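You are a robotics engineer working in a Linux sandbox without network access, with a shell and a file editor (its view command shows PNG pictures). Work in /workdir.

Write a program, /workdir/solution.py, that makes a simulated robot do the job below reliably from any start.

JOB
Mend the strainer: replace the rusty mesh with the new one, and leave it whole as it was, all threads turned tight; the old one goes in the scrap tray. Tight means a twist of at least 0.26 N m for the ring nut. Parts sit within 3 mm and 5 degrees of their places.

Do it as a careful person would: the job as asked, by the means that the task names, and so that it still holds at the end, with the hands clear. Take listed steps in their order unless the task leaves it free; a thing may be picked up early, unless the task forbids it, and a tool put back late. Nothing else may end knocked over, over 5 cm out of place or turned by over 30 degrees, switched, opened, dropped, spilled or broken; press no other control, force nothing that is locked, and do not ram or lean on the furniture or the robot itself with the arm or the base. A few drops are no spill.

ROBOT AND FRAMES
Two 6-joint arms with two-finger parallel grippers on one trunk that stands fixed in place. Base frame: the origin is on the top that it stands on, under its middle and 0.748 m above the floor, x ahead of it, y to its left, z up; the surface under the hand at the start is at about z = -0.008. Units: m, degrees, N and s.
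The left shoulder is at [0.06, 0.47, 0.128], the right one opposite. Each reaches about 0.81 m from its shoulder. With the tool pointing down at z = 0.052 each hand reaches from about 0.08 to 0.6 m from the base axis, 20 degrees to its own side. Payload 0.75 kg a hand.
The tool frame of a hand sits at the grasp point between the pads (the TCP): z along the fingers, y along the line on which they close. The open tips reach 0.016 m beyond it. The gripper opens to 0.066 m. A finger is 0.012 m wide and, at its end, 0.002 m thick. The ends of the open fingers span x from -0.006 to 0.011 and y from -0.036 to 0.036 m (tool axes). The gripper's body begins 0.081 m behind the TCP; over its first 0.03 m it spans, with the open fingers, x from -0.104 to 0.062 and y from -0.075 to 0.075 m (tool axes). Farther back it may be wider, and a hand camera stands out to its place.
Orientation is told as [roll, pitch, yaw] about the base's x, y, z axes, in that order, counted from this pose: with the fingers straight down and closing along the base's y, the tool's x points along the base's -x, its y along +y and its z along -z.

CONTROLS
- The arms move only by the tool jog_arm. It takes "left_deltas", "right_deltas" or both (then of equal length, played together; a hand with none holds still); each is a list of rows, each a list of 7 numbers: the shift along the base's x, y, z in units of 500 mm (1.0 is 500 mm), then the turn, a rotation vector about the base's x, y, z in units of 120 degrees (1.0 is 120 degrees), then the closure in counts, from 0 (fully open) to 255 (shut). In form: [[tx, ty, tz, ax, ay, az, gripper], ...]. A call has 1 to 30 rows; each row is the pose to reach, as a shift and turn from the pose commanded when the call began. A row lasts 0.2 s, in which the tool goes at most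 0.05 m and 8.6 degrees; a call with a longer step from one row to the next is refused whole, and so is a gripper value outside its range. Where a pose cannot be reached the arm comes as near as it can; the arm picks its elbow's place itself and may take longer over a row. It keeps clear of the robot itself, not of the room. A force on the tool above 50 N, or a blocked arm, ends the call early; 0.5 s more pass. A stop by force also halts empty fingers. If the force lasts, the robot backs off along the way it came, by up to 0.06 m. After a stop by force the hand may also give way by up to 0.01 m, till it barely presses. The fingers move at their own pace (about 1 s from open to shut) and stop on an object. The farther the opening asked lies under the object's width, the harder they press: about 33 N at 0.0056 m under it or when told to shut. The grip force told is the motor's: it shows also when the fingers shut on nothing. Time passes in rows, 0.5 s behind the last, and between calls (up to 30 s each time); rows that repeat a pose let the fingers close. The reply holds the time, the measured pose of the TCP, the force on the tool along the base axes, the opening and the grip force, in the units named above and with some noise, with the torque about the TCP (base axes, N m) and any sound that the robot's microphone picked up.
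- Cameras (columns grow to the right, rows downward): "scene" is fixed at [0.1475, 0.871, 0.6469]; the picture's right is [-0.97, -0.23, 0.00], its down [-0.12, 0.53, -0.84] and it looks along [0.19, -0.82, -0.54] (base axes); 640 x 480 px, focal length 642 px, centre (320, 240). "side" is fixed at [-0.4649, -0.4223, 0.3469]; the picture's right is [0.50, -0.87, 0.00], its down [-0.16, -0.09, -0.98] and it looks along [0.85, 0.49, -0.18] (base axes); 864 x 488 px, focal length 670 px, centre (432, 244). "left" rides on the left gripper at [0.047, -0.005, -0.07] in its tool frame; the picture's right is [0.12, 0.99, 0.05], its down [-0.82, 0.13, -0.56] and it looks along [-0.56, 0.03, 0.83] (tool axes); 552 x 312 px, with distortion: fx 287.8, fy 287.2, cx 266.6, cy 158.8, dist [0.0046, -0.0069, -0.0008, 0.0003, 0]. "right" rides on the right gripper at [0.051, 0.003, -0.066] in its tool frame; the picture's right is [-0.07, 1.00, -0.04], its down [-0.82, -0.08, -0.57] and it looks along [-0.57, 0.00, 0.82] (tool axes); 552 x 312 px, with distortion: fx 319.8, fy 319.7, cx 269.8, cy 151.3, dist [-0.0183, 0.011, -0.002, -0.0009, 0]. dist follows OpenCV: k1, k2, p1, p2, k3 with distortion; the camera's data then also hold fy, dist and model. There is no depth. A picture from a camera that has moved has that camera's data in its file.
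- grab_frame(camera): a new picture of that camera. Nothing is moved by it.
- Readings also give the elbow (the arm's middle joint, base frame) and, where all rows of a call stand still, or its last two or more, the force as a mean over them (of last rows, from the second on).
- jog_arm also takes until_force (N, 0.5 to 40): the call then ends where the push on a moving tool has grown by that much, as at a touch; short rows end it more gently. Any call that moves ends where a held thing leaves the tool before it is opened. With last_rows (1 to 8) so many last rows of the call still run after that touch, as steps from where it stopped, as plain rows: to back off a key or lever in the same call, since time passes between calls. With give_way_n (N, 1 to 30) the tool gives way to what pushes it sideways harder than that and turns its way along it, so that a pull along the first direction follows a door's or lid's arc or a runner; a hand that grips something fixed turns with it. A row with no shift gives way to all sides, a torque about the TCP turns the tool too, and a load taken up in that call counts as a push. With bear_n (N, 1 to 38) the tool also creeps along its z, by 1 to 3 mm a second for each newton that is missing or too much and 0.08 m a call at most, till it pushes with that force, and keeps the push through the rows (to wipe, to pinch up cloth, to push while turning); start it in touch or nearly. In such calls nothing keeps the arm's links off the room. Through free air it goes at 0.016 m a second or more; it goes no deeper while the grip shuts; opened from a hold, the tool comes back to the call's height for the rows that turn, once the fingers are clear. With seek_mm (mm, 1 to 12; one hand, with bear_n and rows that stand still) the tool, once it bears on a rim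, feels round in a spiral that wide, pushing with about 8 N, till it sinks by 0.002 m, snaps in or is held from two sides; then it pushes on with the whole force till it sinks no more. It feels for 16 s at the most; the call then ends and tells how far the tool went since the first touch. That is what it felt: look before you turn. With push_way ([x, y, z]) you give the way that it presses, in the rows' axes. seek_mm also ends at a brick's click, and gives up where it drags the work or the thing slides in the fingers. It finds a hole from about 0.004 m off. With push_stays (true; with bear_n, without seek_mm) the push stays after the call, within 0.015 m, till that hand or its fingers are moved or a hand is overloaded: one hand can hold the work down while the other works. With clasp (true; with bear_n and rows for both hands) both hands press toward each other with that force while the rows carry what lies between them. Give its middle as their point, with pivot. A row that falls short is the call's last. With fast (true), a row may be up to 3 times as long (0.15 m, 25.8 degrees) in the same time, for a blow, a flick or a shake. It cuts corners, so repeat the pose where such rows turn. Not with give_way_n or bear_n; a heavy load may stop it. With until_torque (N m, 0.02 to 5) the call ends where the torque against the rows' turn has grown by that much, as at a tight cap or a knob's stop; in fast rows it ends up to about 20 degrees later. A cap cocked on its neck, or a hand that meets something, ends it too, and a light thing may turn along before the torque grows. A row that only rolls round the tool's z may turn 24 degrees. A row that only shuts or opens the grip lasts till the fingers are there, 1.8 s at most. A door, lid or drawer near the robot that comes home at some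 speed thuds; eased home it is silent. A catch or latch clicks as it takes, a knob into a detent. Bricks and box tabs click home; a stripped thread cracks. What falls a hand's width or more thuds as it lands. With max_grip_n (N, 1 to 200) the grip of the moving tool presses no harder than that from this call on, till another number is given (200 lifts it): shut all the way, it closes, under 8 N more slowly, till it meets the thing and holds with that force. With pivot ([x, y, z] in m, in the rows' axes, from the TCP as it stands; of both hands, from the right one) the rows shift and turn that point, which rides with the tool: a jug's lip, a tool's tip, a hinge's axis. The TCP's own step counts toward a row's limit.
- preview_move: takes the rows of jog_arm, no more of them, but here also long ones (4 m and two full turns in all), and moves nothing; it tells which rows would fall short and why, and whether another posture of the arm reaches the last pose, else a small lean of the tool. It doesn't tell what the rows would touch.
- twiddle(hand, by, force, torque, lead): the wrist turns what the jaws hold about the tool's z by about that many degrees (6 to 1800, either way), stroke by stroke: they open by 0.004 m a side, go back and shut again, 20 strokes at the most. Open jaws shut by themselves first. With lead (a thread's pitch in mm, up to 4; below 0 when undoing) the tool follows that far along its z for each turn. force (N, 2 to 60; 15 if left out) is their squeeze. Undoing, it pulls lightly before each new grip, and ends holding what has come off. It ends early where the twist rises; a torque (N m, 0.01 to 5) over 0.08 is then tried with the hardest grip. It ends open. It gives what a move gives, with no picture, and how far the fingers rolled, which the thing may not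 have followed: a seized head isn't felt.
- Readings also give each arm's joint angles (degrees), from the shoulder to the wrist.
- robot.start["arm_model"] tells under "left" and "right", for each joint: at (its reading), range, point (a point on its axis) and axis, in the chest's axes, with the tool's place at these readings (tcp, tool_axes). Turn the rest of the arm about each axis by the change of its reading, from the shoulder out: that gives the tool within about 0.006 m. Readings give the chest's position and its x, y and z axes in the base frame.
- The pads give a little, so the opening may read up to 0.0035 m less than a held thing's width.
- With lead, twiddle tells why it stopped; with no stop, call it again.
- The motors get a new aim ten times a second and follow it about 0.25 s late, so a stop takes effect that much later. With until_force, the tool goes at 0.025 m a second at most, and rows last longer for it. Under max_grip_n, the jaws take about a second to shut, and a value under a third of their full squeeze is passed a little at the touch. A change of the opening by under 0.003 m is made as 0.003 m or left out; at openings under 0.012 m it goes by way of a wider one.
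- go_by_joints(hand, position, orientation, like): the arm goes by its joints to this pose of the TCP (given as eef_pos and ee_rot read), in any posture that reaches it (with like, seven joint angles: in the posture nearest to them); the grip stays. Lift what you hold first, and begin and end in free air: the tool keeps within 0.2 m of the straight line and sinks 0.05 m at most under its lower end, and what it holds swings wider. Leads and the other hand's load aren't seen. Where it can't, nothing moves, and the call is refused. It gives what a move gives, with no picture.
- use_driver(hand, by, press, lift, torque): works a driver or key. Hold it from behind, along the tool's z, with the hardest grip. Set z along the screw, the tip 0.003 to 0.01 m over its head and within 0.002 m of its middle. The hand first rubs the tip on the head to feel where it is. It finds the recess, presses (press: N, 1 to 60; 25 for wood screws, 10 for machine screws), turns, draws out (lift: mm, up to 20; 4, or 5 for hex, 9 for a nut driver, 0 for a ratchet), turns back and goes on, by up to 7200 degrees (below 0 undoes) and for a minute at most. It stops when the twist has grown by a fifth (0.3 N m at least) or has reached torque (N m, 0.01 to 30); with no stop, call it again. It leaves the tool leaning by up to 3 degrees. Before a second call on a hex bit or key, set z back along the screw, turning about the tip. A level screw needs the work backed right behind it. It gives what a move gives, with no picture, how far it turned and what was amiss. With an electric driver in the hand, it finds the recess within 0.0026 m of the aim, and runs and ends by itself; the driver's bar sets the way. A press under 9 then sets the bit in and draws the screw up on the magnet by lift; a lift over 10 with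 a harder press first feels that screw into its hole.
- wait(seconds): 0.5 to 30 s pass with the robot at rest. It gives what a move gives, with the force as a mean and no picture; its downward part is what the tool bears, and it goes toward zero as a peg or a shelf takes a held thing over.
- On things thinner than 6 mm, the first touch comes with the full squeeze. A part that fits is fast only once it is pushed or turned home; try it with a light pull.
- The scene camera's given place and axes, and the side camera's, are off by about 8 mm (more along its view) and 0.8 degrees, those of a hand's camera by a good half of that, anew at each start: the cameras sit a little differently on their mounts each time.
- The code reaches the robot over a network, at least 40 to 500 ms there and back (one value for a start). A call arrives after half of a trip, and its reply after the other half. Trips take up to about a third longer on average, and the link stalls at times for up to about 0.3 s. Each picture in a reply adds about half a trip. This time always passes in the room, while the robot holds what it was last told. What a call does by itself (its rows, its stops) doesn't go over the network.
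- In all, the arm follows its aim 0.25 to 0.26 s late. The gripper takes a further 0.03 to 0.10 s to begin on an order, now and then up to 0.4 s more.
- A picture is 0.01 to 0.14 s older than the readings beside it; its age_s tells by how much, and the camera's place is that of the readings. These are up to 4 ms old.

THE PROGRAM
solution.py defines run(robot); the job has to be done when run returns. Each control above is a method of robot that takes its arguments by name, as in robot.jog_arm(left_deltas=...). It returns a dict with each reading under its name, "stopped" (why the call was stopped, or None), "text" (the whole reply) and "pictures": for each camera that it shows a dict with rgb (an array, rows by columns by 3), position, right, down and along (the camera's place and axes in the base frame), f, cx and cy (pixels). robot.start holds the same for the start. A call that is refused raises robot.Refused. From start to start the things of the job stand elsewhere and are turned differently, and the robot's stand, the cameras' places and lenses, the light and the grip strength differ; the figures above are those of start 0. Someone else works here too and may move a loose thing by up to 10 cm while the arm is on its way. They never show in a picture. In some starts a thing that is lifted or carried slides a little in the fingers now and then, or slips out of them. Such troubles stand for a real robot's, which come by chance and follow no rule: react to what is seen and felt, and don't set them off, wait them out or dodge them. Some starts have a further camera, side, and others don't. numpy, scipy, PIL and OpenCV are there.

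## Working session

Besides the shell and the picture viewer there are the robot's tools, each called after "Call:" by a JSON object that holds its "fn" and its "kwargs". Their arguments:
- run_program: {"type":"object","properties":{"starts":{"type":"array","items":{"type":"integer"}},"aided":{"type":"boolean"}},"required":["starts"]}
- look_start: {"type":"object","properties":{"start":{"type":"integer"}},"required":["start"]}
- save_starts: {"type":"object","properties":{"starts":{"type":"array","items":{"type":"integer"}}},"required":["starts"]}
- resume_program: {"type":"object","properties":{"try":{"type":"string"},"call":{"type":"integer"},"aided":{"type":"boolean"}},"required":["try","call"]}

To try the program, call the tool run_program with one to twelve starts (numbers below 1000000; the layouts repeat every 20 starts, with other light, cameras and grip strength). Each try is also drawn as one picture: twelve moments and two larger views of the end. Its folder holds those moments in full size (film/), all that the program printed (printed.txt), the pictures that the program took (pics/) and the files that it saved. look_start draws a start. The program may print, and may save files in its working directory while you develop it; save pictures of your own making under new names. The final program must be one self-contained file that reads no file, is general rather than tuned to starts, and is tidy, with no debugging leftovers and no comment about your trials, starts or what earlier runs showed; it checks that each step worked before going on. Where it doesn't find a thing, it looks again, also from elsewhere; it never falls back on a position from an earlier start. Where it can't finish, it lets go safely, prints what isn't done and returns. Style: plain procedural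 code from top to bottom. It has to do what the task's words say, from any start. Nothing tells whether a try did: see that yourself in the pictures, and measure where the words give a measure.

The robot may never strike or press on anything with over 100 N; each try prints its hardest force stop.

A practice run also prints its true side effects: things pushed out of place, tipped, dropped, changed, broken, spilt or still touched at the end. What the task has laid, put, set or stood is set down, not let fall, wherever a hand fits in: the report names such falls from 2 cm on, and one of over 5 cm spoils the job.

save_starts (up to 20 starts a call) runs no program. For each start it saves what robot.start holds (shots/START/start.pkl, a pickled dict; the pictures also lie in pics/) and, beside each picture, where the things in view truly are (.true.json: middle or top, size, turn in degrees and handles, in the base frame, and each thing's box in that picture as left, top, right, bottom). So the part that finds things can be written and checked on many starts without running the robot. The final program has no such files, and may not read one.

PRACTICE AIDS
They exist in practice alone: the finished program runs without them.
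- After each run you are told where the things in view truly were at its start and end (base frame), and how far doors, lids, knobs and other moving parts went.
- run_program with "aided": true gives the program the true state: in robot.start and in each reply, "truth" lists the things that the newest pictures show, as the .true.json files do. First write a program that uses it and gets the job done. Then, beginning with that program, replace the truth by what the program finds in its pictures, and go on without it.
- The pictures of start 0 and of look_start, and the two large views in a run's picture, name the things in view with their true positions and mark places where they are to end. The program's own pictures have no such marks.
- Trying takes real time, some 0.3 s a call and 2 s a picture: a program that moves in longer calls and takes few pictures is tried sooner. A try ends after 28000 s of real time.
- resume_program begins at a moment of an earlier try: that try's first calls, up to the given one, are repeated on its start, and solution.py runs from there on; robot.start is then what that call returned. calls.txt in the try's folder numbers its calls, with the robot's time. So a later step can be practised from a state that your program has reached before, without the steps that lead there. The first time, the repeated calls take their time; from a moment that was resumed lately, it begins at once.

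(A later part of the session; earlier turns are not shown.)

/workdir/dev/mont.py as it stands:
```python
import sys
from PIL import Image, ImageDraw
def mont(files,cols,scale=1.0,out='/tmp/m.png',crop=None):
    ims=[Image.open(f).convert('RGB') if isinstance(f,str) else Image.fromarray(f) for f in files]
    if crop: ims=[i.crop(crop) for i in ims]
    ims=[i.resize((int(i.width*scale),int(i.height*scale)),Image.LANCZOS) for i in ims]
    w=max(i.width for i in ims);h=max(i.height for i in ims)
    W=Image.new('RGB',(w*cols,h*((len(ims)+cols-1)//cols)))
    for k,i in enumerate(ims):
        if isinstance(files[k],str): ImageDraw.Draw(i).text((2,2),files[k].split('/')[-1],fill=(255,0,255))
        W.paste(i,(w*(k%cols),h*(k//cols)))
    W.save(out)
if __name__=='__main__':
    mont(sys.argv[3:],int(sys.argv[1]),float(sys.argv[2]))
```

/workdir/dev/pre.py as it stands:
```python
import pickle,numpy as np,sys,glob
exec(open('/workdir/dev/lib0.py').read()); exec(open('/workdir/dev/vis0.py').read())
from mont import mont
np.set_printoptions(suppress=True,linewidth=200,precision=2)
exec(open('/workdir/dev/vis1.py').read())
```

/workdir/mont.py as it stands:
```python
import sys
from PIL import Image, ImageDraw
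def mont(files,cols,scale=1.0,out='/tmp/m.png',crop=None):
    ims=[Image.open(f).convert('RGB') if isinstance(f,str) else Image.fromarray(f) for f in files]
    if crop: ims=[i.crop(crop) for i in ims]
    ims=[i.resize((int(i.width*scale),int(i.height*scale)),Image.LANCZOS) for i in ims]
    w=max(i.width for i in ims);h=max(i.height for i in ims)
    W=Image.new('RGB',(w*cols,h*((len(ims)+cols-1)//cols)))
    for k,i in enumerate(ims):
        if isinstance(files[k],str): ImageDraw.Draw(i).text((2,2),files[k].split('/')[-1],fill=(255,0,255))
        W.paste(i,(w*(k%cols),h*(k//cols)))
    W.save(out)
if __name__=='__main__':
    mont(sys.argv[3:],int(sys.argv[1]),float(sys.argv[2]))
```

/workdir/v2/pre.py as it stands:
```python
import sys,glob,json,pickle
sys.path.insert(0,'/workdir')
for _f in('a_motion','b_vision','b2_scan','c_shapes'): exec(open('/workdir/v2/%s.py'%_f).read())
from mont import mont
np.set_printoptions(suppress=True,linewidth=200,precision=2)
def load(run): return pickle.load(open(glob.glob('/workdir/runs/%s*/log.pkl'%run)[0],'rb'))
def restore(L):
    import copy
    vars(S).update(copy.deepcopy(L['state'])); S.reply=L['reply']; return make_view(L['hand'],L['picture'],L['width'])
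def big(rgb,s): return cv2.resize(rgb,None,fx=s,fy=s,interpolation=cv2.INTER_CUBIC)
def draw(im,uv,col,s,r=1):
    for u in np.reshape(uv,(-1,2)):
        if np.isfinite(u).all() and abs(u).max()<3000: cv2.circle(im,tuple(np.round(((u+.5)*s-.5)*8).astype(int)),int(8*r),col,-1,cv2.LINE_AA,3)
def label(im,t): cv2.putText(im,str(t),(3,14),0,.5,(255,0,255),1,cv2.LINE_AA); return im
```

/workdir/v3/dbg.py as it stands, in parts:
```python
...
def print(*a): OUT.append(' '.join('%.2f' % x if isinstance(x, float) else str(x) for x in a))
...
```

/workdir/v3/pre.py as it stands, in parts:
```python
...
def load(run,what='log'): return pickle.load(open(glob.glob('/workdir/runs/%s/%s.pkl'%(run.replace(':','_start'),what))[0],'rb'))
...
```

```bash
cd /workdir; ls runs/022_start3; cat runs/022_start3/out.txt | cut -c1-250; python3 tr.py 022:3 50 91 head,knob | cut -c1-420
```

```text
calls.txt
film
film.png
log.pkl
moves.pkl
out.txt
pics
printed.txt
solution.py
steps.pkl
#0 survey right t 0.00 L 0 M 0
#1 survey left t 50.90 L 14 M 18
#2 set_aside left knob t 59.10 L 16 M 21
   !! 111.70 left set_aside/lift_off/feel/creep stopped in row 2 (left hand): the arm was blocked; the commanded pose is now the measured one None
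Trouble: the left arm was stopped: stopped in row 2 (left hand): the arm was blocked; the commanded pose is now the measured one.
Trouble: the strainer is not where it was.
Trouble: the strainer is not where it was.
END e
    lift_off(hand, name, rest)
    ~~~~~~~~^^^^^^^^^^^^^^^^^^
  File "solution.py", line 1081, in lift_off
    come_over(hand, foot + kind.height + 28, R)
    ~~~~~~~~~^^^^^^^^^^^^^^^^^^^^^^^^^^^^^^^^^^
  File "solution.py", line 1070, in come_over
    sight_head(watch(hand), (5, 5, 4, 1, 1, 4))
    ~~~~~~~~~~^^^^^^^^^^^^^^^^^^^^^^^^^^^^^^^^^
  File "solution.py", line 872, in sight_head
    raise Trouble("the strainer is not where it was")
<run_path>.Trouble: the strainer is not where it was


50 l lift_off/feel/creep -0.5,-0.1,157.2 y2 F 2,-3,-14 w46.8 foot -0.1,-0.0,139.6   | 0.3,1.5,140.5/-13  | 0.4,0.3,140.4/-12  | -0.2,0.3,140.7/-15  | -1.5,-0.2,140.6/-13  | 0.6,0.1,140.8/-14  | 0.1,0.4,140.9/-13  | 0.8,0.5,141.2/-13  | 0.5,0.3,141.8/-15  | 0.2,-0.1,139.7/-10 
60 l recover/slacken -0.9,1.1,154.4 y3 F -1,0,-10 w46.8 foot -0.5,1.4,136.8  
61 l recover/glide -1.6,3.0,177.2 y3 F -1,2,-14 w46.8 foot -1.4,3.6,159.6  
62 l free_spot/travel/glide -1.1,2.6,186.1 y3 F -1,3,-14 w46.8 foot -0.8,3.2,168.5  
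63 l free_spot/travel/glide 0.9,-0.2,205.9 y-64 F -1,2,-14 w46.8 foot 0.8,-0.5,188.3  
64 l set_aside/free_spot/slacken -0.1,-0.4,206.1 y-64 F -1,1,-11 w46.8 foot -0.3,-0.7,188.5  
65 l set_aside/free_spot/roll 0.0,-0.1,206.2 y-63 F -0,2,-11 w46.8 foot -0.2,-0.4,188.6  
  L24 knob 0.33 d0.0,-0.1,-0.3 a1.7,-0.3; T:knob 260,62 z187 y-156 t2 T:head 256,62 z52 y-156 t2
66 l set_aside/free_spot/roll 2.1,1.3,205.9 y-12 F -1,2,-12 w46.8 foot 2.4,1.4,188.0  
  L25 knob 0.34 d-0.0,0.0,0.1 a0.8,-0.8; T:knob 262,63 z188 y-105 t1 T:head 261,64 z54 y-104 t1
67 l set_aside/free_spot/roll 1.6,2.3,207.8 y38 F -3,5,-13 w46.8 foot 1.9,3.1,190.0  
  L26 knob 0.38 d0.0,-0.0,-0.1 a0.3,-1.3; T:knob 262,63 z189 y-55 t2 T:head 262,66 z55 y-55 t2
68 l set_aside/free_spot/roll 0.6,2.3,208.7 y88 F -3,5,-14 w46.8 foot 0.4,3.5,190.9  
  L27 knob 0.33 d-0.0,-0.1,0.1 a0.8,-1.9; T:knob 261,63 z189 y-5 t3 T:head 260,69 z55 y-5 t3
69 l set_aside/free_spot/roll 1.7,-0.2,203.8 y2 F 1,0,-11 w46.8 foot 2.0,0.3,186.0  
70 l lift_off/grip/nudge 1.3,-0.5,203.8 y1 F 1,-1,-2 w65.7 foot 1.5,-0.0,186.0  
71 l gaze/travel/glide 65.6,76.3,212.9 y-63 F 3,-5,2 w65.7 foot 65.7,75.7,195.1  
  L28 knob 0.06 d-2.2,2.5,-2.3 a-2.2,8.5; head 0.31 d-0.0,-0.0,-0.0 a-0.0,0.0; T:knob 259,64 z134 y-92 t0 T:head 260,64 z1 y-92 t0
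72 l come_over/travel/glide 0.5,2.8,204.4 y1 F -2,4,-2 w65.7 foot -0.0,1.5,185.1  
  L29 knob 0.04 d-7.9,-0.3,-7.8 a7.2,0.4; head 0.28 d-3.3,6.7,-1.3 a0.4,0.0; T:knob 259,64 z134 y-92 t0 T:head 260,64 z1 y-92 t0
73 l hover/settle/glide 5.1,0.3,203.0 y1 F 2,-6,2 w65.7 foot 0.1,-0.9,175.0  
74 l hover/settle/glide 5.2,1.5,205.7 y1 F 2,-5,2 w65.7 foot 0.4,0.3,177.7  
  L30 knob 0.06 d-12.5,0.2,-2.2 a11.6,-0.3; head 0.29 d0.5,-0.3,-1.2 a0.0,0.0; T:knob 259,64 z134 y-92 t0 T:head 260,64 z1 y-92 t0
75 l hover/settle/glide 10.4,1.0,211.9 y1 F 2,-7,0 w65.7 foot -0.5,-0.1,178.8  
  L31 knob -0.01 d-0.9,0.6,-0.5 a0.8,-0.0; head 0.14 d0.7,0.5,-1.4 a0.0,0.1; T:knob 259,64 z134 y-92 t0 T:head 260,64 z1 y-92 t0
76 l recover/slacken 11.2,1.5,212.1 y1 F 1,-2,1 w65.7 foot -0.3,1.0,178.4  
77 l recover/glide 11.2,1.5,212.1 y1 F 0,-2,0 w65.7 foot -0.3,1.0,178.4  
78 l free_spot/travel/glide 0.2,0.2,214.4 y-63 F -3,4,-2 w65.7 foot -10.8,20.7,187.4  
79 l set_aside/free_spot/slacken 0.7,0.5,214.5 y-63 F -0,-0,-1 w65.7 foot -10.3,21.0,187.5  
80 l set_aside/free_spot/roll 1.6,1.0,214.6 y-63 F 1,-0,-1 w65.7 foot -9.6,21.4,187.6  
  L32 knob 0.07 d0.8,0.5,-12.7 a7.9,-16.1; T:knob 259,64 z134 y-92 t0 T:head 260,64 z1 y-92 t0
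81 l set_aside/free_spot/roll 2.1,1.7,213.3 y-12 F 1,-0,-1 w65.7 foot -21.0,7.0,173.9  
  L33 knob 0.12 d0.4,2.0,-0.2 a16.8,-4.3; T:knob 259,64 z134 y-92 t0 T:head 260,64 z1 y-92 t0
82 l set_aside/free_spot/roll 2.4,1.9,214.7 y38 F -1,2,-2 w65.7 foot -17.9,-10.9,175.2  
  L34 knob 0.13 d-1.8,2.5,-1.5 a12.4,6.2; T:knob 259,64 z134 y-92 t0 T:head 260,64 z1 y-92 t0
83 l set_aside/free_spot/roll 2.5,1.9,215.9 y88 F -1,2,-1 w65.7 foot -3.2,-22.8,176.2  
  L35 knob 0.13 d-4.0,5.9,-3.7 a6.1,15.7; T:knob 259,64 z134 y-92 t0 T:head 260,64 z1 y-92 t0
84 l set_aside/free_spot/roll 1.7,0.2,215.4 y2 F 2,-2,2 w65.7 foot -17.4,8.0,171.6  
85 l lift_off/grip/nudge 1.7,0.2,215.3 y2 F 2,-2,1 w65.7 foot -17.3,8.1,171.5  
86 l gaze/travel/glide 66.7,76.2,215.9 y-63 F 4,-4,1 w65.7 foot 66.3,97.3,172.3  
87 l gaze/travel/glide 63.3,78.8,210.0 y-64 F 3,-5,2 w65.7 foot 62.8,99.8,166.4  
  L36 knob 0.02 d-1.7,0.8,0.2 a2.9,-16.7; head 0.32 d0.0,0.0,0.0 a-0.0,-0.0; T:knob 259,64 z134 y-92 t0 T:head 260,64 z1 y-92 t0
88 l come_over/travel/glide 61.6,85.5,219.4 y-64 F -0,1,-2 w65.7 foot 59.2,107.1,175.8  
89 l come_over/travel/glide 6.0,-2.9,227.4 y0 F -2,4,-2 w65.7 foot -1.0,0.5,179.4  
  L37 knob 0.05 d-15.7,-3.5,5.8 a16.3,3.3; head 0.03 d2.5,5.1,1.0 a0.4,0.8; T:knob 259,64 z134 y-92 t0 T:head 260,64 z1 y-92 t0
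```

```bash
cd /workdir; cat runs/022_start14/out.txt | cut -c1-250 | head -12; python3 tr.py 022:14 40 85 head,knob | cut -c1-520
```

```text
#0 survey right t 0.00 L 0 M 0
#1 survey left t 17.70 L 5 M 7
#2 set_aside right knob t 26.00 L 7 M 10
lift knob False 14.80 0.15 0.30 [ 2.4 -1.5  2.7] [-0.7  1.9 14.8]
Trouble: the knob does not come off.
lift knob False 14.90 0.14 0.29 [ 3.4 -3.7  1.8] [ 0.1  0.  15.2]
Trouble: the knob does not come off.
   !! 213.00 right set_aside/lift_off/feel/creep stopped in row 1 (right hand): the arm was blocked; the commanded pose is now the measured one None
Trouble: the right arm was stopped: stopped in row 1 (right hand): the arm was blocked; the commanded pose is now the measured one.
END  line 241, in creep
    play(hand, [forward(hand, angles + run + fresh)[:2]] * 2)
    ~~~~^^^^^^^^^^^^^^^^^^^^^^^^^^^^^^^^^^^^^^^^^^^^^^^^^^^^^

40 r lift_off/feel/creep -1.3,-0.9,154.5 y-10 F 2,5,0 w46.6 foot -1.4,-0.8,134.5   | -0.4,-1.1,134.3/-3  | -0.3,-1.1,134.3/-0  | 0.5,-0.8,134.3/0  | 0.2,-0.5,134.1/11 
45 r lift_off/release/slacken 0.0,-0.6,154.5 y-10 F -2,-4,-9 w46.6 foot -0.1,-0.7,134.4  
46 r release/grip/nudge -0.2,-0.3,154.9 y-10 F -1,-2,-2 w65.9   
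47 r lift_off/release/glide 0.8,0.6,182.3 y-10 F -1,-4,-1 w65.9   
48 r recover/slacken 0.9,0.6,182.8 y-10 F -0,-0,-1 w65.9   
49 r recover/grip/nudge 0.9,0.6,182.8 y-10 F 0,0,0 w65.9   
50 r recover/glide 0.9,0.6,182.8 y-10 F -1,-1,0 w65.9   
51 r free_spot/travel/glide 0.4,0.2,211.1 y62 F -2,-2,0 w65.9   
52 r set_aside/free_spot/slacken 0.2,-0.1,211.1 y62 F -2,-3,-2 w65.9   
53 r set_aside/free_spot/roll 0.4,-0.4,211.0 y62 F -1,-2,-1 w65.9   
  L16 T:knob 288,-44 z135 y-100 t0 T:head 287,-44 z1 y-100 t0
54 r set_aside/free_spot/roll 1.3,-0.4,210.4 y13 F 2,0,1 w65.9   
  L17 T:knob 288,-44 z135 y-100 t0 T:head 287,-44 z1 y-100 t0
55 r set_aside/free_spot/roll 1.7,-0.7,210.6 y-37 F -1,-2,-1 w65.9   
  L18 T:knob 288,-44 z135 y-100 t0 T:head 287,-44 z1 y-100 t0
56 r set_aside/free_spot/roll 1.2,-0.8,213.0 y-88 F -3,-4,-2 w65.9   
  L19 T:knob 288,-44 z135 y-100 t0 T:head 287,-44 z1 y-100 t0
57 r set_aside/free_spot/roll 0.9,0.7,212.6 y-1 F 1,3,1 w65.9   
58 r lift_off/grip/nudge 0.9,0.8,212.5 y-0 F 2,3,1 w65.9   
59 r gaze/travel/glide -18.7,-34.8,207.7 y62 F 3,4,1 w65.9   
  L20 head 0.35 d-0.2,-0.9,0.0 a-0.0,0.6; T:knob 288,-44 z135 y-100 t0 T:head 287,-44 z1 y-100 t0
60 r come_over/travel/glide -0.4,-0.7,184.0 y-10 F -2,-4,-2 w65.9   
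61 r come_over/travel/glide -0.4,-2.1,177.0 y-10 F 0,1,3 w65.9   
  L21 head 0.34 d-1.3,-1.1,0.1 a0.3,-0.2; T:knob 288,-44 z135 y-100 t0 T:head 287,-44 z1 y-100 t0
  L22 head 0.34 d0.0,0.0,0.0 a0.0,0.0; T:knob 288,-44 z135 y-100 t0 T:head 287,-44 z1 y-100 t0
62 r lift_off/grip/nudge -0.0,-0.1,176.5 y-10 F -0,0,1 w65.9   
63 r hover/settle/glide 0.6,-2.0,151.5 y-10 F 2,5,0 w65.9   
64 r hover/settle/glide 0.8,0.7,152.3 y-10 F -0,0,-2 w65.9   
65 r hover/settle/glide 1.4,0.8,152.9 y-10 F 2,2,-0 w65.9   
66 r hover/settle/glide 0.1,-2.3,151.9 y-10 F 1,2,0 w65.9   
  L23 head 0.33 d-0.2,-0.2,-0.3 a0.0,0.1; T:knob 288,-44 z135 y-100 t0 T:head 287,-44 z1 y-100 t0
67 r hover/settle/glide 0.4,0.4,155.0 y-10 F -1,-4,-1 w65.9   
68 r hover/settle/glide -1.0,-0.1,151.5 y-10 F 2,1,1 w65.9   
69 r hover/settle/glide -1.6,-0.3,152.3 y-10 F -2,-4,-1 w65.9   
70 r hover/settle/glide -0.1,-0.8,153.5 y-10 F -2,-4,-2 w65.9   
  L24 head 0.33 d-0.1,-0.1,-0.1 a0.1,-0.0; T:knob 288,-44 z135 y-100 t0 T:head 287,-44 z1 y-100 t0
71 r lift_off/seize/slacken 0.2,-0.8,153.6 y-10 F 2,3,1 w65.9   
72 r seize/grip/nudge 0.1,-1.5,152.1 y-10 F 1,3,1 w47.0   
73 r lift_off/feel/creep -0.4,-2.6,152.3 y-10 F 0,0,-10 w47.0 foot -0.8,-2.7,132.7   | -0.6,-1.9,133.9/-12  | -0.6,-1.9,133.9/-11  | -0.4,-1.2,135.3/-10  | -0.3,-1.1,135.3/-13  | -1.0,-2.3,135.3/-12  | -0.0,-0.6,140.4/-10  | -0.3,-1.2,140.6/-12  | -0.2,-0.9,143.6/-12  | -0.4,-2.5,143.5/-12  | 0.3,-2.1,143.9/-11  | 0.2,-2.0,144.9/-13 
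```

```bash
cd /workdir; cat > /tmp/t4.py <<'E'
exec(open('/workdir/v3/pre.py').read())
np.set_printoptions(precision=2)
M=load(sys.argv[1],'moves')
for i in range(int(sys.argv[2]),int(sys.argv[3])):
    m=M[i]; print(i,m['by'].split('/')[-1],m['t'],(m['p']-m['head']).round(1),'aim',(m['aim']-m['p']).round(1),'dq',m['q1']-m['q0'],'l',m['l1'],m['F'])
E
python3 /tmp/t4.py 022:3 40 62; python3 /tmp/t4.py 022:14 63 86
```

```text
40 nudge 90.7 [ -0.5  -0.  151.5] aim [ 0.4 -0.6  9.8] dq [ 0.09 -0.02  0.04 -0.18 -0.11  0.01] l [-0.09 -0.98 -0.39  0.18  0.13 -0.01] [1.2, -1.6, 3.5]
41 creep 91.7 [ -0.6  -0.  151.5] aim [ 1.2 -0.9 20.8] dq [-0.02  0.03 -0.04  0.08  0.07 -0.33] l [-0.25 -2.02 -0.91  0.38  0.33 -0.36] [1.1, -1.8, -0.3]
42 creep 92.8 [ -1.1   0.6 151.9] aim [ 1.7 -1.4 23.4] dq [-0.02  0.02 -0.11  0.1   0.35 -0.03] l [-0.32 -2.32 -0.96  0.47  0.13 -0.49] [-1.7, 2.1, -13.1]
43 creep 93.9 [ -0.9   0.7 151.9] aim [ 2.5 -2.8 26.5] dq [-0.12  0.01 -0.    0.21  0.01 -0.44] l [-0.28 -2.63 -1.08  0.36 -0.28 -0.18] [-0.6, 2.8, -11.2]
44 creep 95.1 [ -0.1  -0.2 152. ] aim [ 3.4 -1.7 29.4] dq [ 0.02 -0.06  0.06 -0.13 -0.41  0.34] l [-0.25 -2.88 -1.25 -0.08 -0.    0.18] [1.4, -1.4, -11.7]
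45 creep 96.2 [  0.   -0.1 152. ] aim [ 2.5 -0.8 32.3] dq [ 0.04  0.02 -0.04 -0.13  0.06  0.15] l [-0.27 -3.16 -1.4   0.07  0.41 -0.  ] [0.7, -1.2, -11.9]
46 creep 97.3 [ -0.5   0.5 153.5] aim [ 2.3 -1.2 33.8] dq [-0.03 -0.06 -0.19  0.12  0.44 -0.44] l [-0.25 -3.38 -1.35  0.13  0.21  0.06] [0.5, -1.8, -13.1]
47 creep 98.3 [ -0.5   0.5 153.5] aim [ 2.2 -1.5 36.9] dq [ 0.01  0.05 -0.08 -0.03  0.1   0.42] l [-0.24 -3.69 -1.46  0.18  0.16  0.06] [0.6, -2.3, -12.7]
48 creep 99.4 [  0.5  -1.1 156.6] aim [ 1.1 -0.1 36.8] dq [-0.01  0.   -0.61 -0.02  0.17 -0.28] l [-0.23 -4.   -0.96  0.26 -0.05 -0.06] [-0.1, -0.6, -13.2]
49 creep 100.5 [ -0.3  -0.1 156.6] aim [ 0.4  0.9 39.7] dq [-0.04  0.02 -0.01  0.16  0.38  0.35] l [-0.18 -4.4  -0.94  0.17  0.15  0.01] [2.1, -2.8, -13.0]
50 creep 101.6 [ -0.5  -0.1 157.2] aim [ 1.2  1.6 42. ] dq [ 0.01 -0.09  0.02  0.03 -0.01 -0.29] l [-0.13 -4.7  -0.94 -0.21  0.12 -0.09] [1.8, -2.6, -13.7]
51 creep 102.7 [ -0.2   1.3 158.1] aim [ 0.6  0.8 44.1] dq [ 0.09 -0.02 -0.15 -0.48  0.49  0.24] l [-0.18 -5.01 -0.88  0.15 -0.22  0.07] [2.4, -3.6, -12.9]
52 creep 103.8 [ -0.1   0.2 158. ] aim [ 0.1  0.8 47.4] dq [-0.02 -0.04  0.08  0.16 -0.39 -0.23] l [-0.21 -5.29 -1.05  0.35 -0.07 -0.09] [3.0, -6.5, -12.1]
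53 creep 104.9 [ -0.7   0.2 158.3] aim [-0.3  1.7 50. ] dq [ 0.02  0.12 -0.23  0.11  0.36  0.41] l [-0.26 -5.68 -0.97  0.44 -0.05 -0.1 ] [1.8, -3.1, -14.6]
54 creep 105.9 [ -1.9  -0.3 158.2] aim [ 1.1  2.  53.2] dq [-0.01 -0.11  0.2   0.39 -0.22 -0.44] l [-0.31 -5.97 -1.14  0.14 -0.1  -0.06] [4.5, -7.3, -13.1]
55 creep 107.0 [  0.1  -0.  158.4] aim [ 1.1  2.7 56. ] dq [-0.03  0.03 -0.11 -0.49 -0.06  0.32] l [-0.33 -6.29 -1.18  0.09 -0.01  0.02] [2.5, -5.6, -14.4]
56 creep 108.3 [ -0.3   0.3 158.5] aim [ 0.4  3.3 58.8] dq [-0.08  0.01 -0.03  0.25  0.17 -0.6 ] l [-0.26 -6.63 -1.24  0.04  0.13  0.23] [4.6, -8.5, -13.3]
57 creep 109.4 [  0.3   0.4 158.8] aim [-0.6  3.3 61.5] dq [ 0.06 -0.01 -0.05 -0.3   0.    0.58] l [-0.25 -6.96 -1.25  0.27  0.1   0.07] [4.8, -10.0, -13.2]
58 creep 110.5 [  0.    0.2 159.4] aim [-1.3  3.4 63.9] dq [-0.01 -0.03 -0.06  0.13  0.05 -0.22] l [-0.23 -7.26 -1.25  0.38  0.07 -0.14] [3.0, -8.0, -15.3]
59 creep 111.7 [ -0.2  -0.3 157.3] aim [ 0.3 -0.7  9.7] dq [ 0.03  0.37 -0.16  0.06  0.14  0.11] l [-0.   -1.   -0.35 -0.    0.02 -0.  ] [-0.2, -0.1, -10.0]
60 slacken 115.0 [ -0.9   1.1 154.4] aim [ 0.8 -1.4 10.8] dq [ 0.    0.02  0.19  0.01  0.02 -0.01] l [-0.   -1.02 -0.54 -0.01  0.    0.01] [-0.7, 0.0, -10.3]
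61 glide 116.7 [ -1.6   3.  177.2] aim [ 0.7 -1.9 25.1] dq [ 0.03 -0.03 -4.29 -0.15  5.35  0.19] l [-0.03 -2.14 -1.61  0.14  0.39  0.23] [-0.8, 2.2, -13.8]
63 glide 110.5 [  0.6  -2.  151.5] aim [-0.1  1.1 15.6] dq [-0.27 -0.08  4.9   0.25 -4.66 -0.48] l [-0.05 -1.8  -0.07  0.28 -0.46 -0.1 ] [2.2, 4.9, 0.5]
64 glide 111.5 [  0.8   0.7 152.3] aim [ 0.1  2.1 19.5] dq [-0.01 -0.03 -0.12  0.33 -0.59 -0.04] l [ 0.06 -1.82 -0.75  0.12 -0.04  0.03] [-0.3, 0.2, -2.4]
65 glide 112.6 [  1.4   0.8 152.9] aim [-1.   0.3 19.1] dq [ 0.02  0.04 -0.17 -0.19  0.09  0.33] l [ 0.15 -1.88 -0.59 -0.07  0.37  0.01] [1.8, 1.9, -0.1]
66 glide 113.7 [  0.1  -2.3 151.9] aim [-2.1  0.5 16.3] dq [ 0.07 -0.15  0.44 -0.23  0.47 -0.11] l [ 0.17 -1.79 -0.22  0.19  0.1  -0.28] [0.7, 1.5, 0.0]
67 glide 115.0 [  0.4   0.4 155. ] aim [-0.8  3.4  3.6] dq [ 0.08 -0.01 -0.52  0.11 -0.17 -0.24] l [ 0.13 -0.06 -0.59  0.33 -0.13 -0.1 ] [-1.3, -4.2, -1.1]
68 glide 116.2 [ -1.   -0.1 151.5] aim [-0.9  1.4  1.2] dq [ 0.05 -0.07  0.78  0.16 -0.54  0.37] l [ 0.04  0.2  -0.57  0.31  0.41  0.01] [1.7, 0.7, 1.4]
69 glide 117.3 [ -1.6  -0.3 152.3] aim [1.  2.3 2.4] dq [ 0.04  0.06 -0.26  0.04  0.42  0.13] l [-0.08  0.4  -1.11  0.25  0.54 -0.51] [-2.0, -4.5, -1.0]
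70 glide 118.6 [ -0.1  -0.8 153.5] aim [1.6 2.7 2.7] dq [-0.23 -0.02 -0.19  0.12  0.13 -0.55] l [-0.04  0.47 -1.28  0.07  0.53 -0.27] [-1.5, -3.8, -1.6]
71 slacken 120.0 [  0.2  -0.8 153.6] aim [-0.1  0.8 10.2] dq [-0.    0.05 -0.1  -0.13  0.11  0.01] l [ 0.   -1.05 -0.25  0.13 -0.09 -0.01] [1.7, 3.2, 0.8]
72 nudge 122.0 [  0.1  -1.5 152.1] aim [ 0.   1.5 11.7] dq [-0.02 -0.05  0.37 -0.03 -0.22  0.1 ] l [ 0.02 -1.   -0.62  0.15  0.13 -0.1 ] [1.1, 2.6, 0.7]
73 creep 123.1 [ -0.4  -2.6 152.3] aim [ 0.4  2.3 21.6] dq [ 0.    0.05 -0.11 -0.02  0.48 -0.  ] l [ 0.   -1.93 -1.    0.21  0.09 -0.12] [0.2, 0.3, -9.6]
74 creep 124.2 [ -0.2  -1.9 153.5] aim [ 0.6  2.6 23.5] dq [-0.01 -0.01 -0.22  0.06  0.04 -0.02] l [-0.01 -2.1  -1.07  0.21 -0.01 -0.12] [-3.0, -4.2, -11.7]
75 creep 125.2 [ -0.2  -1.9 153.5] aim [ 0.5  2.3 26.5] dq [0. 0. 0. 0. 0. 0.] l [-0.02 -2.29 -1.34  0.2   0.31 -0.12] [-0.6, -1.5, -11.4]
76 creep 126.3 [  0.   -1.2 154.9] aim [ 0.6  1.8 28.1] dq [-0.01 -0.01 -0.26  0.06  0.07 -0.02] l [-0.02 -2.47 -1.35  0.14  0.36 -0.11] [1.0, 1.1, -10.3]
77 creep 127.4 [  0.1  -1.1 154.9] aim [ 0.5  1.3 31.1] dq [-0.01  0.03 -0.05 -0.    0.02 -0.01] l [-0.01 -2.7  -1.55  0.08  0.65 -0.1 ] [0.6, -1.0, -13.3]
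78 creep 128.5 [ -0.6  -2.2 154.9] aim [ 1.1  1.8 34.1] dq [ 0.01 -0.04  0.07  0.01  0.29  0.01] l [-0.02 -2.88 -1.83  0.01  0.65 -0.1 ] [-0.9, -0.6, -12.2]
79 creep 129.6 [  0.3  -0.7 160. ] aim [ 0.8  0.8 32.1] dq [ 0.02 -0.01 -0.97 -0.07  0.53 -0.01] l [-0.05 -3.06 -1.14  0.01  0.12 -0.08] [1.1, 1.4, -9.6]
80 creep 130.7 [  0.1  -1.2 160.2] aim [ 0.6  0.1 34.8] dq [-0.02  0.05 -0.12  0.04  0.29 -0.03] l [-0.05 -3.33 -1.23 -0.02  0.31 -0.08] [-1.9, -1.2, -12.5]
81 creep 131.8 [  0.2  -0.9 163.2] aim [ 0.4 -0.7 34.8] dq [-0.01 -0.03 -0.53  0.03  0.46 -0.03] l [-0.04 -3.58 -0.82 -0.08  0.01 -0.05] [0.8, 1.6, -11.7]
82 creep 132.9 [  0.   -2.4 163.1] aim [ 0.1 -0.5 37.8] dq [ 0.03 -0.04  0.1  -0.21  0.3   0.04] l [-0.07 -3.8  -1.06  0.07  0.15 -0.08] [1.2, 2.7, -11.5]
83 creep 134.0 [  0.6  -2.  163.5] aim [-0.6 -0.2 40.5] dq [-0.03 -0.03 -0.02 -0.04 -0.17 -0.03] l [-0.07 -3.98 -1.26  0.29  0.26 -0.08] [1.0, 2.6, -11.1]
84 creep 135.0 [  0.5  -1.9 164.5] aim [-1.1 -0.  42.5] dq [ 0.02  0.   -0.2   0.    0.19  0.01] l [-0.08 -4.18 -1.34  0.48  0.26 -0.09] [0.4, 0.9, -13.4]
85 creep 136.1 [ -0.2  -1.1 164.5] aim [-0.9 -0.7 45.5] dq [-0.01  0.09 -0.15  0.32  0.05 -0.03] l [-0.08 -4.45 -1.46  0.35  0.39 -0.08] [1.0, 2.3, -12.8]
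```

```bash
cd /workdir; for r in 003 004 005 006 007 008; do echo "== $r"; wc -l runs/${r}_start0/printed.txt; tail -22 runs/${r}_start0/solution.py | cut -c1-200 | tail -12; done; python3 tr.py 022:0 25 50 head,knob | grep -A3 feel | cut -c1-400
```

```text
== 003
35 runs/003_start0/printed.txt
    r=move('left',[0.40,0.20,0.20],rot([0,-25,0])); show('left')
    r=snap('left'); print(r.keys()); print(r['text'])
    r=move('left',[0.45,0.12,0.16],rot([0,-25,0])); show('left'); snap('left')
    r=move('left',[0.45,0.30,0.16],rot([0,-25,0])); show('left'); snap('left')
    r=move('left',[0.30,0.15,0.22],rot([0,0,0])); show('left')
    r=move('left',k+[-0.06,0,0.05],rot([0,0,0])); show('left'); snap('left')
    r=move('left',k+[0,0,0.05],rot([0,0,0])); show('left'); snap('left')
    r=move('left',k+[0,0,0.05],rot([0,0,-70])); show('left'); snap('left')
    r=move('right',k+[0,-0.09,-0.04],rot([0,0,0])@np.eye(3) if 0 else rv([0,0,70])@rot([0,-55,0])); show('right'); snap('right')
    snap('side'); snap('scene')
    print(robot.preview_move(left_deltas=[[0,-0.6,0,0,0,0,0]])['text'])
    save()
== 004
18 runs/004_start0/printed.txt
    for i in range(3):
        G.last=robot.wait(seconds=0.5); r=snap('left','same'); show('left'); print(r['pictures']['left']['position'],r['pictures']['left']['along'])
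    A=Arm(robot.start,'left')
    q0=A.ik(*G.cmd['left'],joints('left'))
    seq=list(np.arange(0,2.01,0.2))+list(np.arange(1.8,-2.01,-0.2))+list(np.arange(-1.8,2.01,0.2))
    for i,a in enumerate(seq):
        q=q0+a*np.array([1,1,-1,1,1,1])
        move('left',*A.fk(q))
        D.append((q,G.last))
        if i%3==0: snap('left','sweep')
    pickle.dump((robot.start,D),open('D.pkl','wb'))
    save()
== 005
41 runs/005_start0/printed.txt
    setup(robot); world(robot.start); h='left'; V=rot([0,0,0])
    move('right',[0.25,-0.25,0.2])
    G.corr[h]=(np.array([-.006,-.0125,.003]),rv([-3,-2.5,-.8]))
    goto(h,at(195,-40),V,n=2); locate(h,'krb',(20,12,8,5,3,2,2))
    goto(h,at(185),V); locate(h,'krb'); goto(h,at(180),V)
    for z in(150,120,95,80,73): goto(h,at(z),V,n=4); 
    snap(h); snap('side')
    move(h,g=255,hold=1); rep(h,'grip'); snap(h)
    for i in range(4):
        G.last=robot.twiddle(hand=h,by=-180,force=40,lead=-2); rep(h,'tw'); peek(['ring','head','bowl','knob'],'side')
    snap(h)
    save()
== 006
43 runs/006_start0/printed.txt
    rep(h,'low')
def put(h,dx,dy,z,zup,R):
    goto(h,at(zup),R,n=2); goto(h,at(zup,dx,dy),R,n=2); goto(h,at(z+10,dx,dy),R,n=3); lower(h,z-12); snap(h,'put'); move(h,g=0,hold=1); goto(h,at(z+50,dx,dy),R,n=1); snap(h,'putup');goto(h,at(zup,dx,d
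def run(robot):
    setup(robot); world(robot.start); h='left'; V=rot([0,0,0])
    move('right',[0.25,-0.25,0.2])
    G.corr[h]=(np.array([-.006,-.0125,.003]),rv([-3,-2.5,-.8]))
    goto(h,at(195,-40),V,n=2); locate(h,'Bkr',(20,12,8,5,3,2,2),sig=(10,10,10,4,4,4))
    servo(h,'Bkr',180,V); servo(h,'kr',152,V)
    move(h,g=255,hold=1); rep(h,'grip'); snap(h,'knobgrip')
    pull(h,39); peek(['head','knob','bowl'],'side'); snap(h,'knobup')
    save()
== 007
32 runs/007_start0/printed.txt
    servo(h,'Bkr',180,V); servo(h,'kr',152,V)
    move(h,g=255,hold=1); pull(h,12,1.5)
    put(h,100,170,18,190,V); peek(['knob'])
    goto(h,at(190,-40),V,n=2); locate(h,'rb',tag='noknob')
    servo(h,'rb',170,V); servo(h,'rb',120,V); servo(h,'rb',90,V); servo(h,'rb',78,V); lower(h,62); locate(h,'rb'); rep(h); snap('side')
    servo(h,'rb',72,V)
    move(h,g=255,hold=1); rep(h,'grip'); snap(h)
    for i in range(5):
        G.last=robot.twiddle(hand=h,by=-180,force=40,lead=-2); rep(h,'tw'); peek(['ring','head'],'side')
        if G.last[h+'_gripper_force']>5: break
    snap(h)
    save()
== 008
42 runs/008_start0/printed.txt
    z=(true(h)[0]-G.o)[2]*1000
    goto(h,at(z+2),V,n=6,ztol=.001); rep(h)
    for a in(-90,-90):
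        roll(h,a); locate(h,'rb','roll'); rep(h)
    move(h,g=255,hold=1); rep(h,'grip')
    for i in range(8):
        roll(h,5); rep(h,'r')
    peek(['ring','head'],'side')
    roll(h,230); rep(h); peek(['ring','head'],'side')
    for k in range(4):
        move(h,g=0,hold=1); roll(h,-270); move(h,g=255,hold=1); roll(h,270); rep(h); peek(['ring','head'],'side')
    pull(h,12); peek(['ring','head'],'side'); snap(h)
35 l lift_off/feel/creep -2.1,-0.5,151.0 y0 F -0,2,-10 w46.8 foot -0.8,-0.5,134.2   | -0.6,-1.1,137.3/-2 pop | -0.5,-1.6,140.2/-2  | -0.4,-0.9,142.6/-1  | -0.6,-0.9,144.9/-2  | -0.7,-0.5,147.5/-2  | -0.5,-1.5,150.3/-3 
  L17 knob 0.37 d0.3,-0.0,-0.1 a-0.9,0.1; head 0.25 d-0.7,0.2,-0.2 a-0.0,0.3; T:knob 250,26 z150 y-91 t1 T:head 250,28 z0 y-90 t0
42 l set_aside/lift_off/glide -2.6,-0.4,185.6 y0 F -2,2,-2 w46.8 foot -0.9,-0.4,168.7  
43 l put_down/travel/glide 102.4,82.9,179.4 y-34 F -1,2,-0 w46.8 foot 103.4,82.0,162.5  
--
46 l put_down/feel/creep 103.7,84.6,26.3 y-34 F 1,-2,2 w46.8 foot 104.9,83.7,9.1   | 105.0,83.5,7.2/2  | 105.8,83.2,5.1/2  | 105.7,84.2,3.3/2 
```

View /workdir/runs/022_start0/film.png

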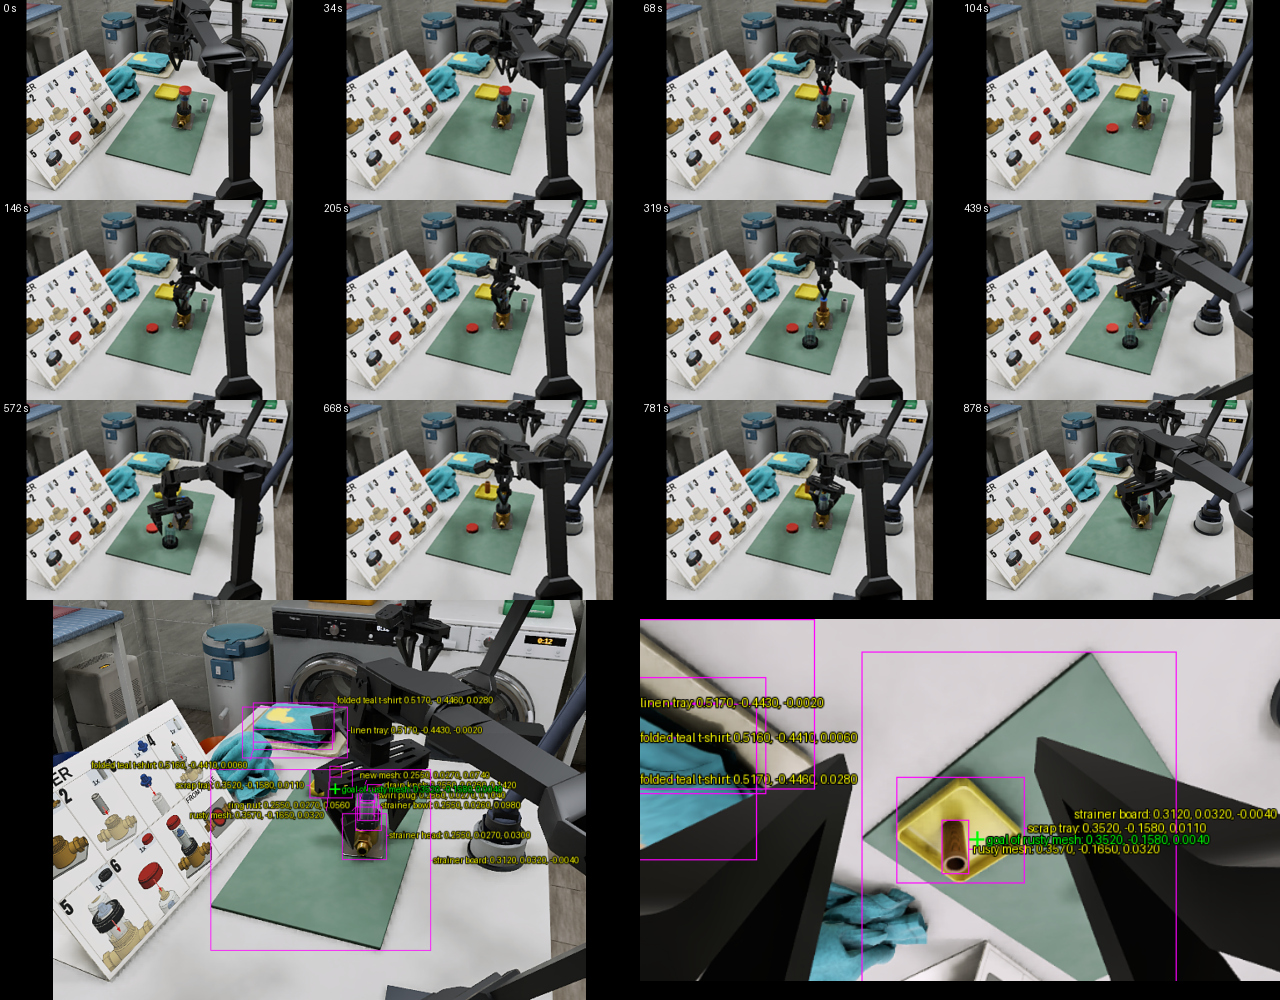

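```bash
cd /workdir; cut -c1-200 runs/005_start0/printed.txt | sed -n 5,30p; echo; cut -c1-420 runs/007_start0/printed.txt | sed -n 1,32p | grep -E "lower|low|pull|grip"; echo; cut -c1-200 runs/006_start0/printed.txt | sed -n 8,22p; ls runs/022_start0/film
```

```text
goto 1 [  0.4   0.2 180.2] [0.4 0.2 0.2] [ 0.  -0.2  0. ] [1.7, -3.8, 1.8] 
goto 3 [ -0.5   0.3 151.4] [-0.5  0.3  1.4] [-0.2  0.   0.1] [-1.6, 3.5, -2.2] 
goto 3 [  0.7  -0.4 119. ] [ 0.7 -0.4 -1. ] [ 0.1 -0.   0.2] [0.6, -1.4, 1.1] 
goto 1 [-0.5 -0.1 95.6] [-0.5 -0.1  0.6] [ 0.2 -0.   0.2] [0.6, -1.8, 2.8] 
goto 1 [-0.2 -1.  80.6] [-0.2 -1.   0.6] [ 0.1 -0.1 -0.1] [0.7, -0.3, 5.4] 
goto 3 [-0.3 -1.5 80.3] [-0.3 -1.5  7.3] [-1.  -0.4  0.1] [0.8, -3.2, 25.8] 
grip [-0.4  1.2 81. ] [-0.2 -0.3  0.3] F [-1.5, 2.5, 28.7] T [0.23, 0.18, -0.01] w 0.0558 g 32.9 
   >> left joints allow a turn about the tool's z of: [240.0, -100.0]
tw [-3.   4.5 90.7] [  2.1   3.2 -25.2] F [1.1, -2.1, 1.7] T [0.07, 0.14, -0.03] w 0.0378 g 32.8 the grip shut on nothing
   >> fingers rolled: -90.0
   >> strokes: 2
   >> stopped: the grip shut on nothing
  T strainer bowl [0.248, 0.031, 0.098] -94.0 1 [0.05, 0.146]
  T ring nut [0.249, 0.033, 0.057] -2.0 0 [0.048, 0.067]
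  T drain knob [0.248, 0.031, 0.142] -96.0 1 [0.133, 0.151]
  T strainer head [0.249, 0.033, 0.03] -90.0 0 [0.0, 0.06]
tw [-8.7  1.1 92.6] [ -1.4   3.7 -86.5] F [0.9, -3.7, 0.5] T [0.02, 0.07, -0.01] w 0.0573 g 0.1 
   >> fingers rolled: -180.0
   >> strokes: 5
  T strainer bowl [0.242, 0.034, 0.098] 78.0 0 [0.05, 0.145]
  T ring nut [0.242, 0.034, 0.058] 107.0 0 [0.048, 0.067]
  T drain knob [0.242, 0.034, 0.142] 80.0 0 [0.134, 0.15]
  T strainer head [0.242, 0.034, 0.03] -72.0 0 [0.0, 0.06]
tw [-10.1   3.5  97. ] [ 5.  -0.4 32.1] F [1.4, -3.7, 1.6] T [0.07, 0.08, 0.0] w 0.0573 g 0.1 
   >> fingers rolled: -180.0
   >> strokes: 3

pull 1.5 153.2 -0.1  | pull 3.0 153.3 -3.5  | pull 4.5 153.3 -5.1  | pull 6.0 153.3 -5.3  | pull 7.5 153.4 -7.8  | pull 9.0 153.5 -7.9  | pull 10.5 153.8 -9.6  | pull 12.0 156.5 -1.4 pop |  [  0.7  -0.5 156.5] [1.2 0.6 1.2] F [-1.3, 4.8, -1.4] T [0.05, 0.06, -0.01] w 0.0468 g 32.6 
low [103.2 168.   20.7] [-0.5 -0.2 -0. ] F [-0.8, 2.3, 7.1] T [-0.02, 0.24, -0.05] w 0.0468 g 32.9 
low [-0.2 -1.  64.1] [-1.2 -0.5  0.6] F [0.4, -1.3, 6.5] T [0.0, -0.08, 0.02] w 0.0657 g 0.0 
grip [ 0.3 -1.  73.6] [-0.4 -0.4  0. ] F [1.9, -4.2, 0.0] T [0.15, 0.06, 0.0] w 0.0366 g 33.2 

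locate  [ -6.2 -11.5   1.8] [-2.56 -3.4   1.02] 0.4 102
goto 3 [  0.4  -0.8 152.1] [ 0.4 -0.8  0.1] [-0.1 -0.2 -0.2] [2.3, -4.0, 0.4] 
locate  [ -5.8 -11.6   2.3] [-2.49 -3.36  1.45] 0.39 102
goto 1 [  0.4  -0.9 153.8] [ 0.4 -0.9  1.8] [-0.3 -0.3  0.2] [3.7, -5.2, 1.7] 
grip [ 1.000e-01 -1.000e+00  1.539e+02] [-0.3 -0.3  0.1] F [1.7, -4.9, 1.0] T [0.04, 0.03, 0.0] w 0.0468 g 33.2 
   >> left joints allow a turn about the tool's z of: [230.0, -110.0]
pull3.0 [-1.000e-01 -6.000e-01  1.539e+02] [-0.2 -0.2  0.1] F [-0.1, -1.6, -0.8] T [-0.14, -0.07, -0.02] w 0.0468 g 32.4 
   >> left joints allow a turn about the tool's z of: [230.0, -110.0]
pull6.0 [ -0.5   0.4 154.4] [0.2 0.  0.1] F [-0.6, 2.1, -11.0] T [-0.33, -0.14, 0.03] w 0.0468 g 33.0 
   >> left joints allow a turn about the tool's z of: [230.0, -110.0]
pull9.0 [ -0.7   0.3 158. ] [0.2 0.  0.1] F [-0.5, 0.7, -2.6] T [-0.09, -0.06, 0.02] w 0.0468 g 32.7 
   >> left joints allow a turn about the tool's z of: [230.0, -110.0]
   >> heard: pop
pull12.0 [ -1.    0.6 161.3] [ 0.1 -0.1  0.1] F [-0.7, 0.7, -2.1] T [-0.07, -0.06, 0.01] w 0.0468 g 33.4 
   >> left joints allow a turn about the tool's z of: [230.0, -110.0]
00_0s.png
01_34s.png
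02_68s.png
03_104s.png
04_146s.png
05_205s.png
06_319s.png
07_439s.png
08_572s.png
09_668s.png
10_781s.png
11_878s.png
```

```bash
cd /workdir; cat runs/022_start0/out.txt | cut -c1-160; python3 tr.py 022:0 68 92 head,ring | cut -c1-600;  python3 tr.py 022:0 440 500 head,ring | grep -E "turn_ring|bear|T:ring" | cut -c1-900
```

```text
#0 survey right t 0.00 L 0 M 0
#1 survey left t 17.40 L 5 M 6
#2 set_aside left knob t 26.00 L 7 M 9
   !! 70.70 left set_aside/lift_off/feel/creep None pop
lift knob False 16.10 0.25 0.09 [-0.7  0.2 -0.2] [-3.8  4.8 17.3]
#3 unscrew left t 97.00 L 19 M 55
#4 set_aside left bowl t 230.80 L 33 M 133
lift bowl False 14.40 0.29 0.11 [ 0.2  0.2 -0.5] [-3.6  3.8 14.6]
#5 draw_plug t 309.90 L 43 M 178
lift plug False 15.20 0.28 0.11 [-0.  -0.2 -0.3] [-4.6  4.  16.5]
#6 pull_apart t 355.40 L 50 M 209
apart -25 0.33 [-1.5 -1.8 20.5]
apart -8 0.33 [-1.5 -0.3  8.8]
apart 5 0.34 [-1.7  3.5 -4.4]
apart 15 0.33 [  1.4   0.3 -15.9]
#7 scrap t 403.70 L 58 M 231
#8 fit_part right new mesh t 425.70 L 60 M 243
seat new mesh [-0.7  0.5 48.1] 2.06
#9 fit_part left plug t 484.90 L 73 M 280
seat plug [-0.1 -1.  97. ] 3.98
#10 fit_part left bowl t 550.20 L 81 M 325
seat bowl [ 0.6  0.5 50.7] 0.67
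#11 screw left t 652.80 L 98 M 395
#12 fit_part left knob t 791.60 L 107 M 488
   !! 854.30 left fit_part/seat/feel/creep None snap
seat knob [ -0.   -0.4 133.5] -0.52

  L24 head 0.30 d-0.1,0.5,0.6 a0.1,0.5; T: nut 250,28 z47 y-90 t0 T:head 250,28 z0 y-90 t0
68 l hover/settle/glide -0.6,0.6,72.5 y0 F 2,-5,0 w65.7   
69 l hover/settle/glide -0.7,1.2,72.7 y1 F 1,-4,-0 w65.7   
70 l hover/settle/glide 0.1,-1.0,75.4 y1 F 1,-1,-1 w65.7   
71 l hover/settle/glide 1.3,0.4,76.5 y1 F -1,1,-2 w65.7   
  L25 head 0.30 d-0.4,-0.2,-0.3 a0.2,0.1; T: nut 250,28 z47 y-90 t0 T:head 250,28 z0 y-90 t0
72 l hover/settle/glide 0.7,0.3,77.3 y0 F -2,5,-0 w65.7   
73 l hover/settle/glide -0.9,-0.4,76.9 y0 F -2,4,1 w65.7   
74 l hover/settle/glide 0.5,-0.7,74.7 y0 F -2,5,-1 w65.7   
  L26 head 0.31 d0.1,-0.1,0.1 a-0.1,0.0; T: nut 250,28 z47 y-90 t0 T:head 250,28 z0 y-90 t0
75 l unscrew/grip_ring/slacken 0.1,-0.3,74.7 y0 F -2,1,-1 w65.7   
76 l unscrew/grip_ring/roll 0.5,-1.0,78.7 y-214 F -1,1,-1 w65.7   
77 l grip_ring/grip/nudge 0.6,-1.3,78.7 y-214 F -0,2,1 w55.2   
78 l unscrew/bear_down/nudge 0.7,-1.3,78.6 y-214 F -1,3,10 w55.2   
79 l unscrew/bear_down/nudge 0.8,-1.4,78.4 y-214 F 0,4,14 w54.9   
80 l unscrew/bear_down/nudge 0.8,-1.5,78.3 y-214 F -2,3,16 w54.9   
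81 l unscrew/turn_ring/roll 1.1,-1.2,78.1 y-207 F -0,5,17 w54.9    | -134 78.1 F16 T-0.06  | -127 78.1 F16 T-0.07  | -118 78.1 F17 T-0.05  | -111 78.2 F18 T-0.06 
86 l unscrew/slacken 1.6,-1.2,78.4 y-175 F -2,4,-7 w54.9   
87 l unscrew/turn_ring/roll -1.1,-0.4,78.7 y-76 F -0,2,8 w54.9    | 89 79.1 F5 T-0.05  | 150 79.2 F-3 T-0.02 
90 l unscrew/leave_ring/slacken -0.8,-2.5,79.2 y86 F -0,1,-4 w54.9   
91 l leave_ring/grip/nudge -0.5,-2.3,79.2 y86 F 0,1,0 w66.0   
442 l screw/bear_down/nudge 0.2,0.9,76.4 y86 F -1,4,-1 w56.1   
443 l screw/bear_down/nudge 0.3,0.8,76.3 y86 F -1,4,14 w56.1   
444 l screw/turn_ring/roll 0.9,0.6,76.0 y42 F 1,1,3 w56.1    | 61 75.4 F3 T0.06  | 16 75.3 F4 T0.05  | -30 74.8 F10 T0.09  | -75 74.3 F10 T0.04  | -119 73.9 F10 T0.04  | -155 73.5 F9 T0.02 
457 l screw/bear_down/nudge -0.5,2.0,76.2 y86 F -2,4,2 w55.8   
458 l screw/bear_down/nudge -0.5,2.0,76.2 y86 F -1,5,14 w55.8   
459 l screw/turn_ring/roll -0.1,1.8,76.1 y77 F 0,3,4 w55.8    | 131 75.9 F12 T0.03  | 120 75.6 F9 T0.04  | 110 75.3 F12 T0.04  | 100 75.2 F9 T0.04  | 90 75.0 F6 T0.06  | 80 74.8 F13 T0.06  | 70 75.1 F5 T0.03  | 60 75.0 F9 T0.06  | 50 74.6 F14 T0.04  | 40 74.5 F14 T0.03  | 30 74.5 F10 T0.01  | 20 74.3 F10 T0.03  | 10 74.0 F6 T0.01  | 0 73.8 F9 T0.03  | -10 73.7 F11 T0.05  | -20 73.3 F9 T0.06  | -30 72.9 F13 T0.05  | -40 72.7 F11 T0.09  | -50 72.7 F12 T0.09  | -60 72.5 F14 T0.09  | -70 72.5 F13 T0.08  | -80 72.4 F13 T0.03  | -90 72.4 F11 T0.08  | -98 72.3 F12 T0.40  | -101 72.3 F14 T0.49 
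```

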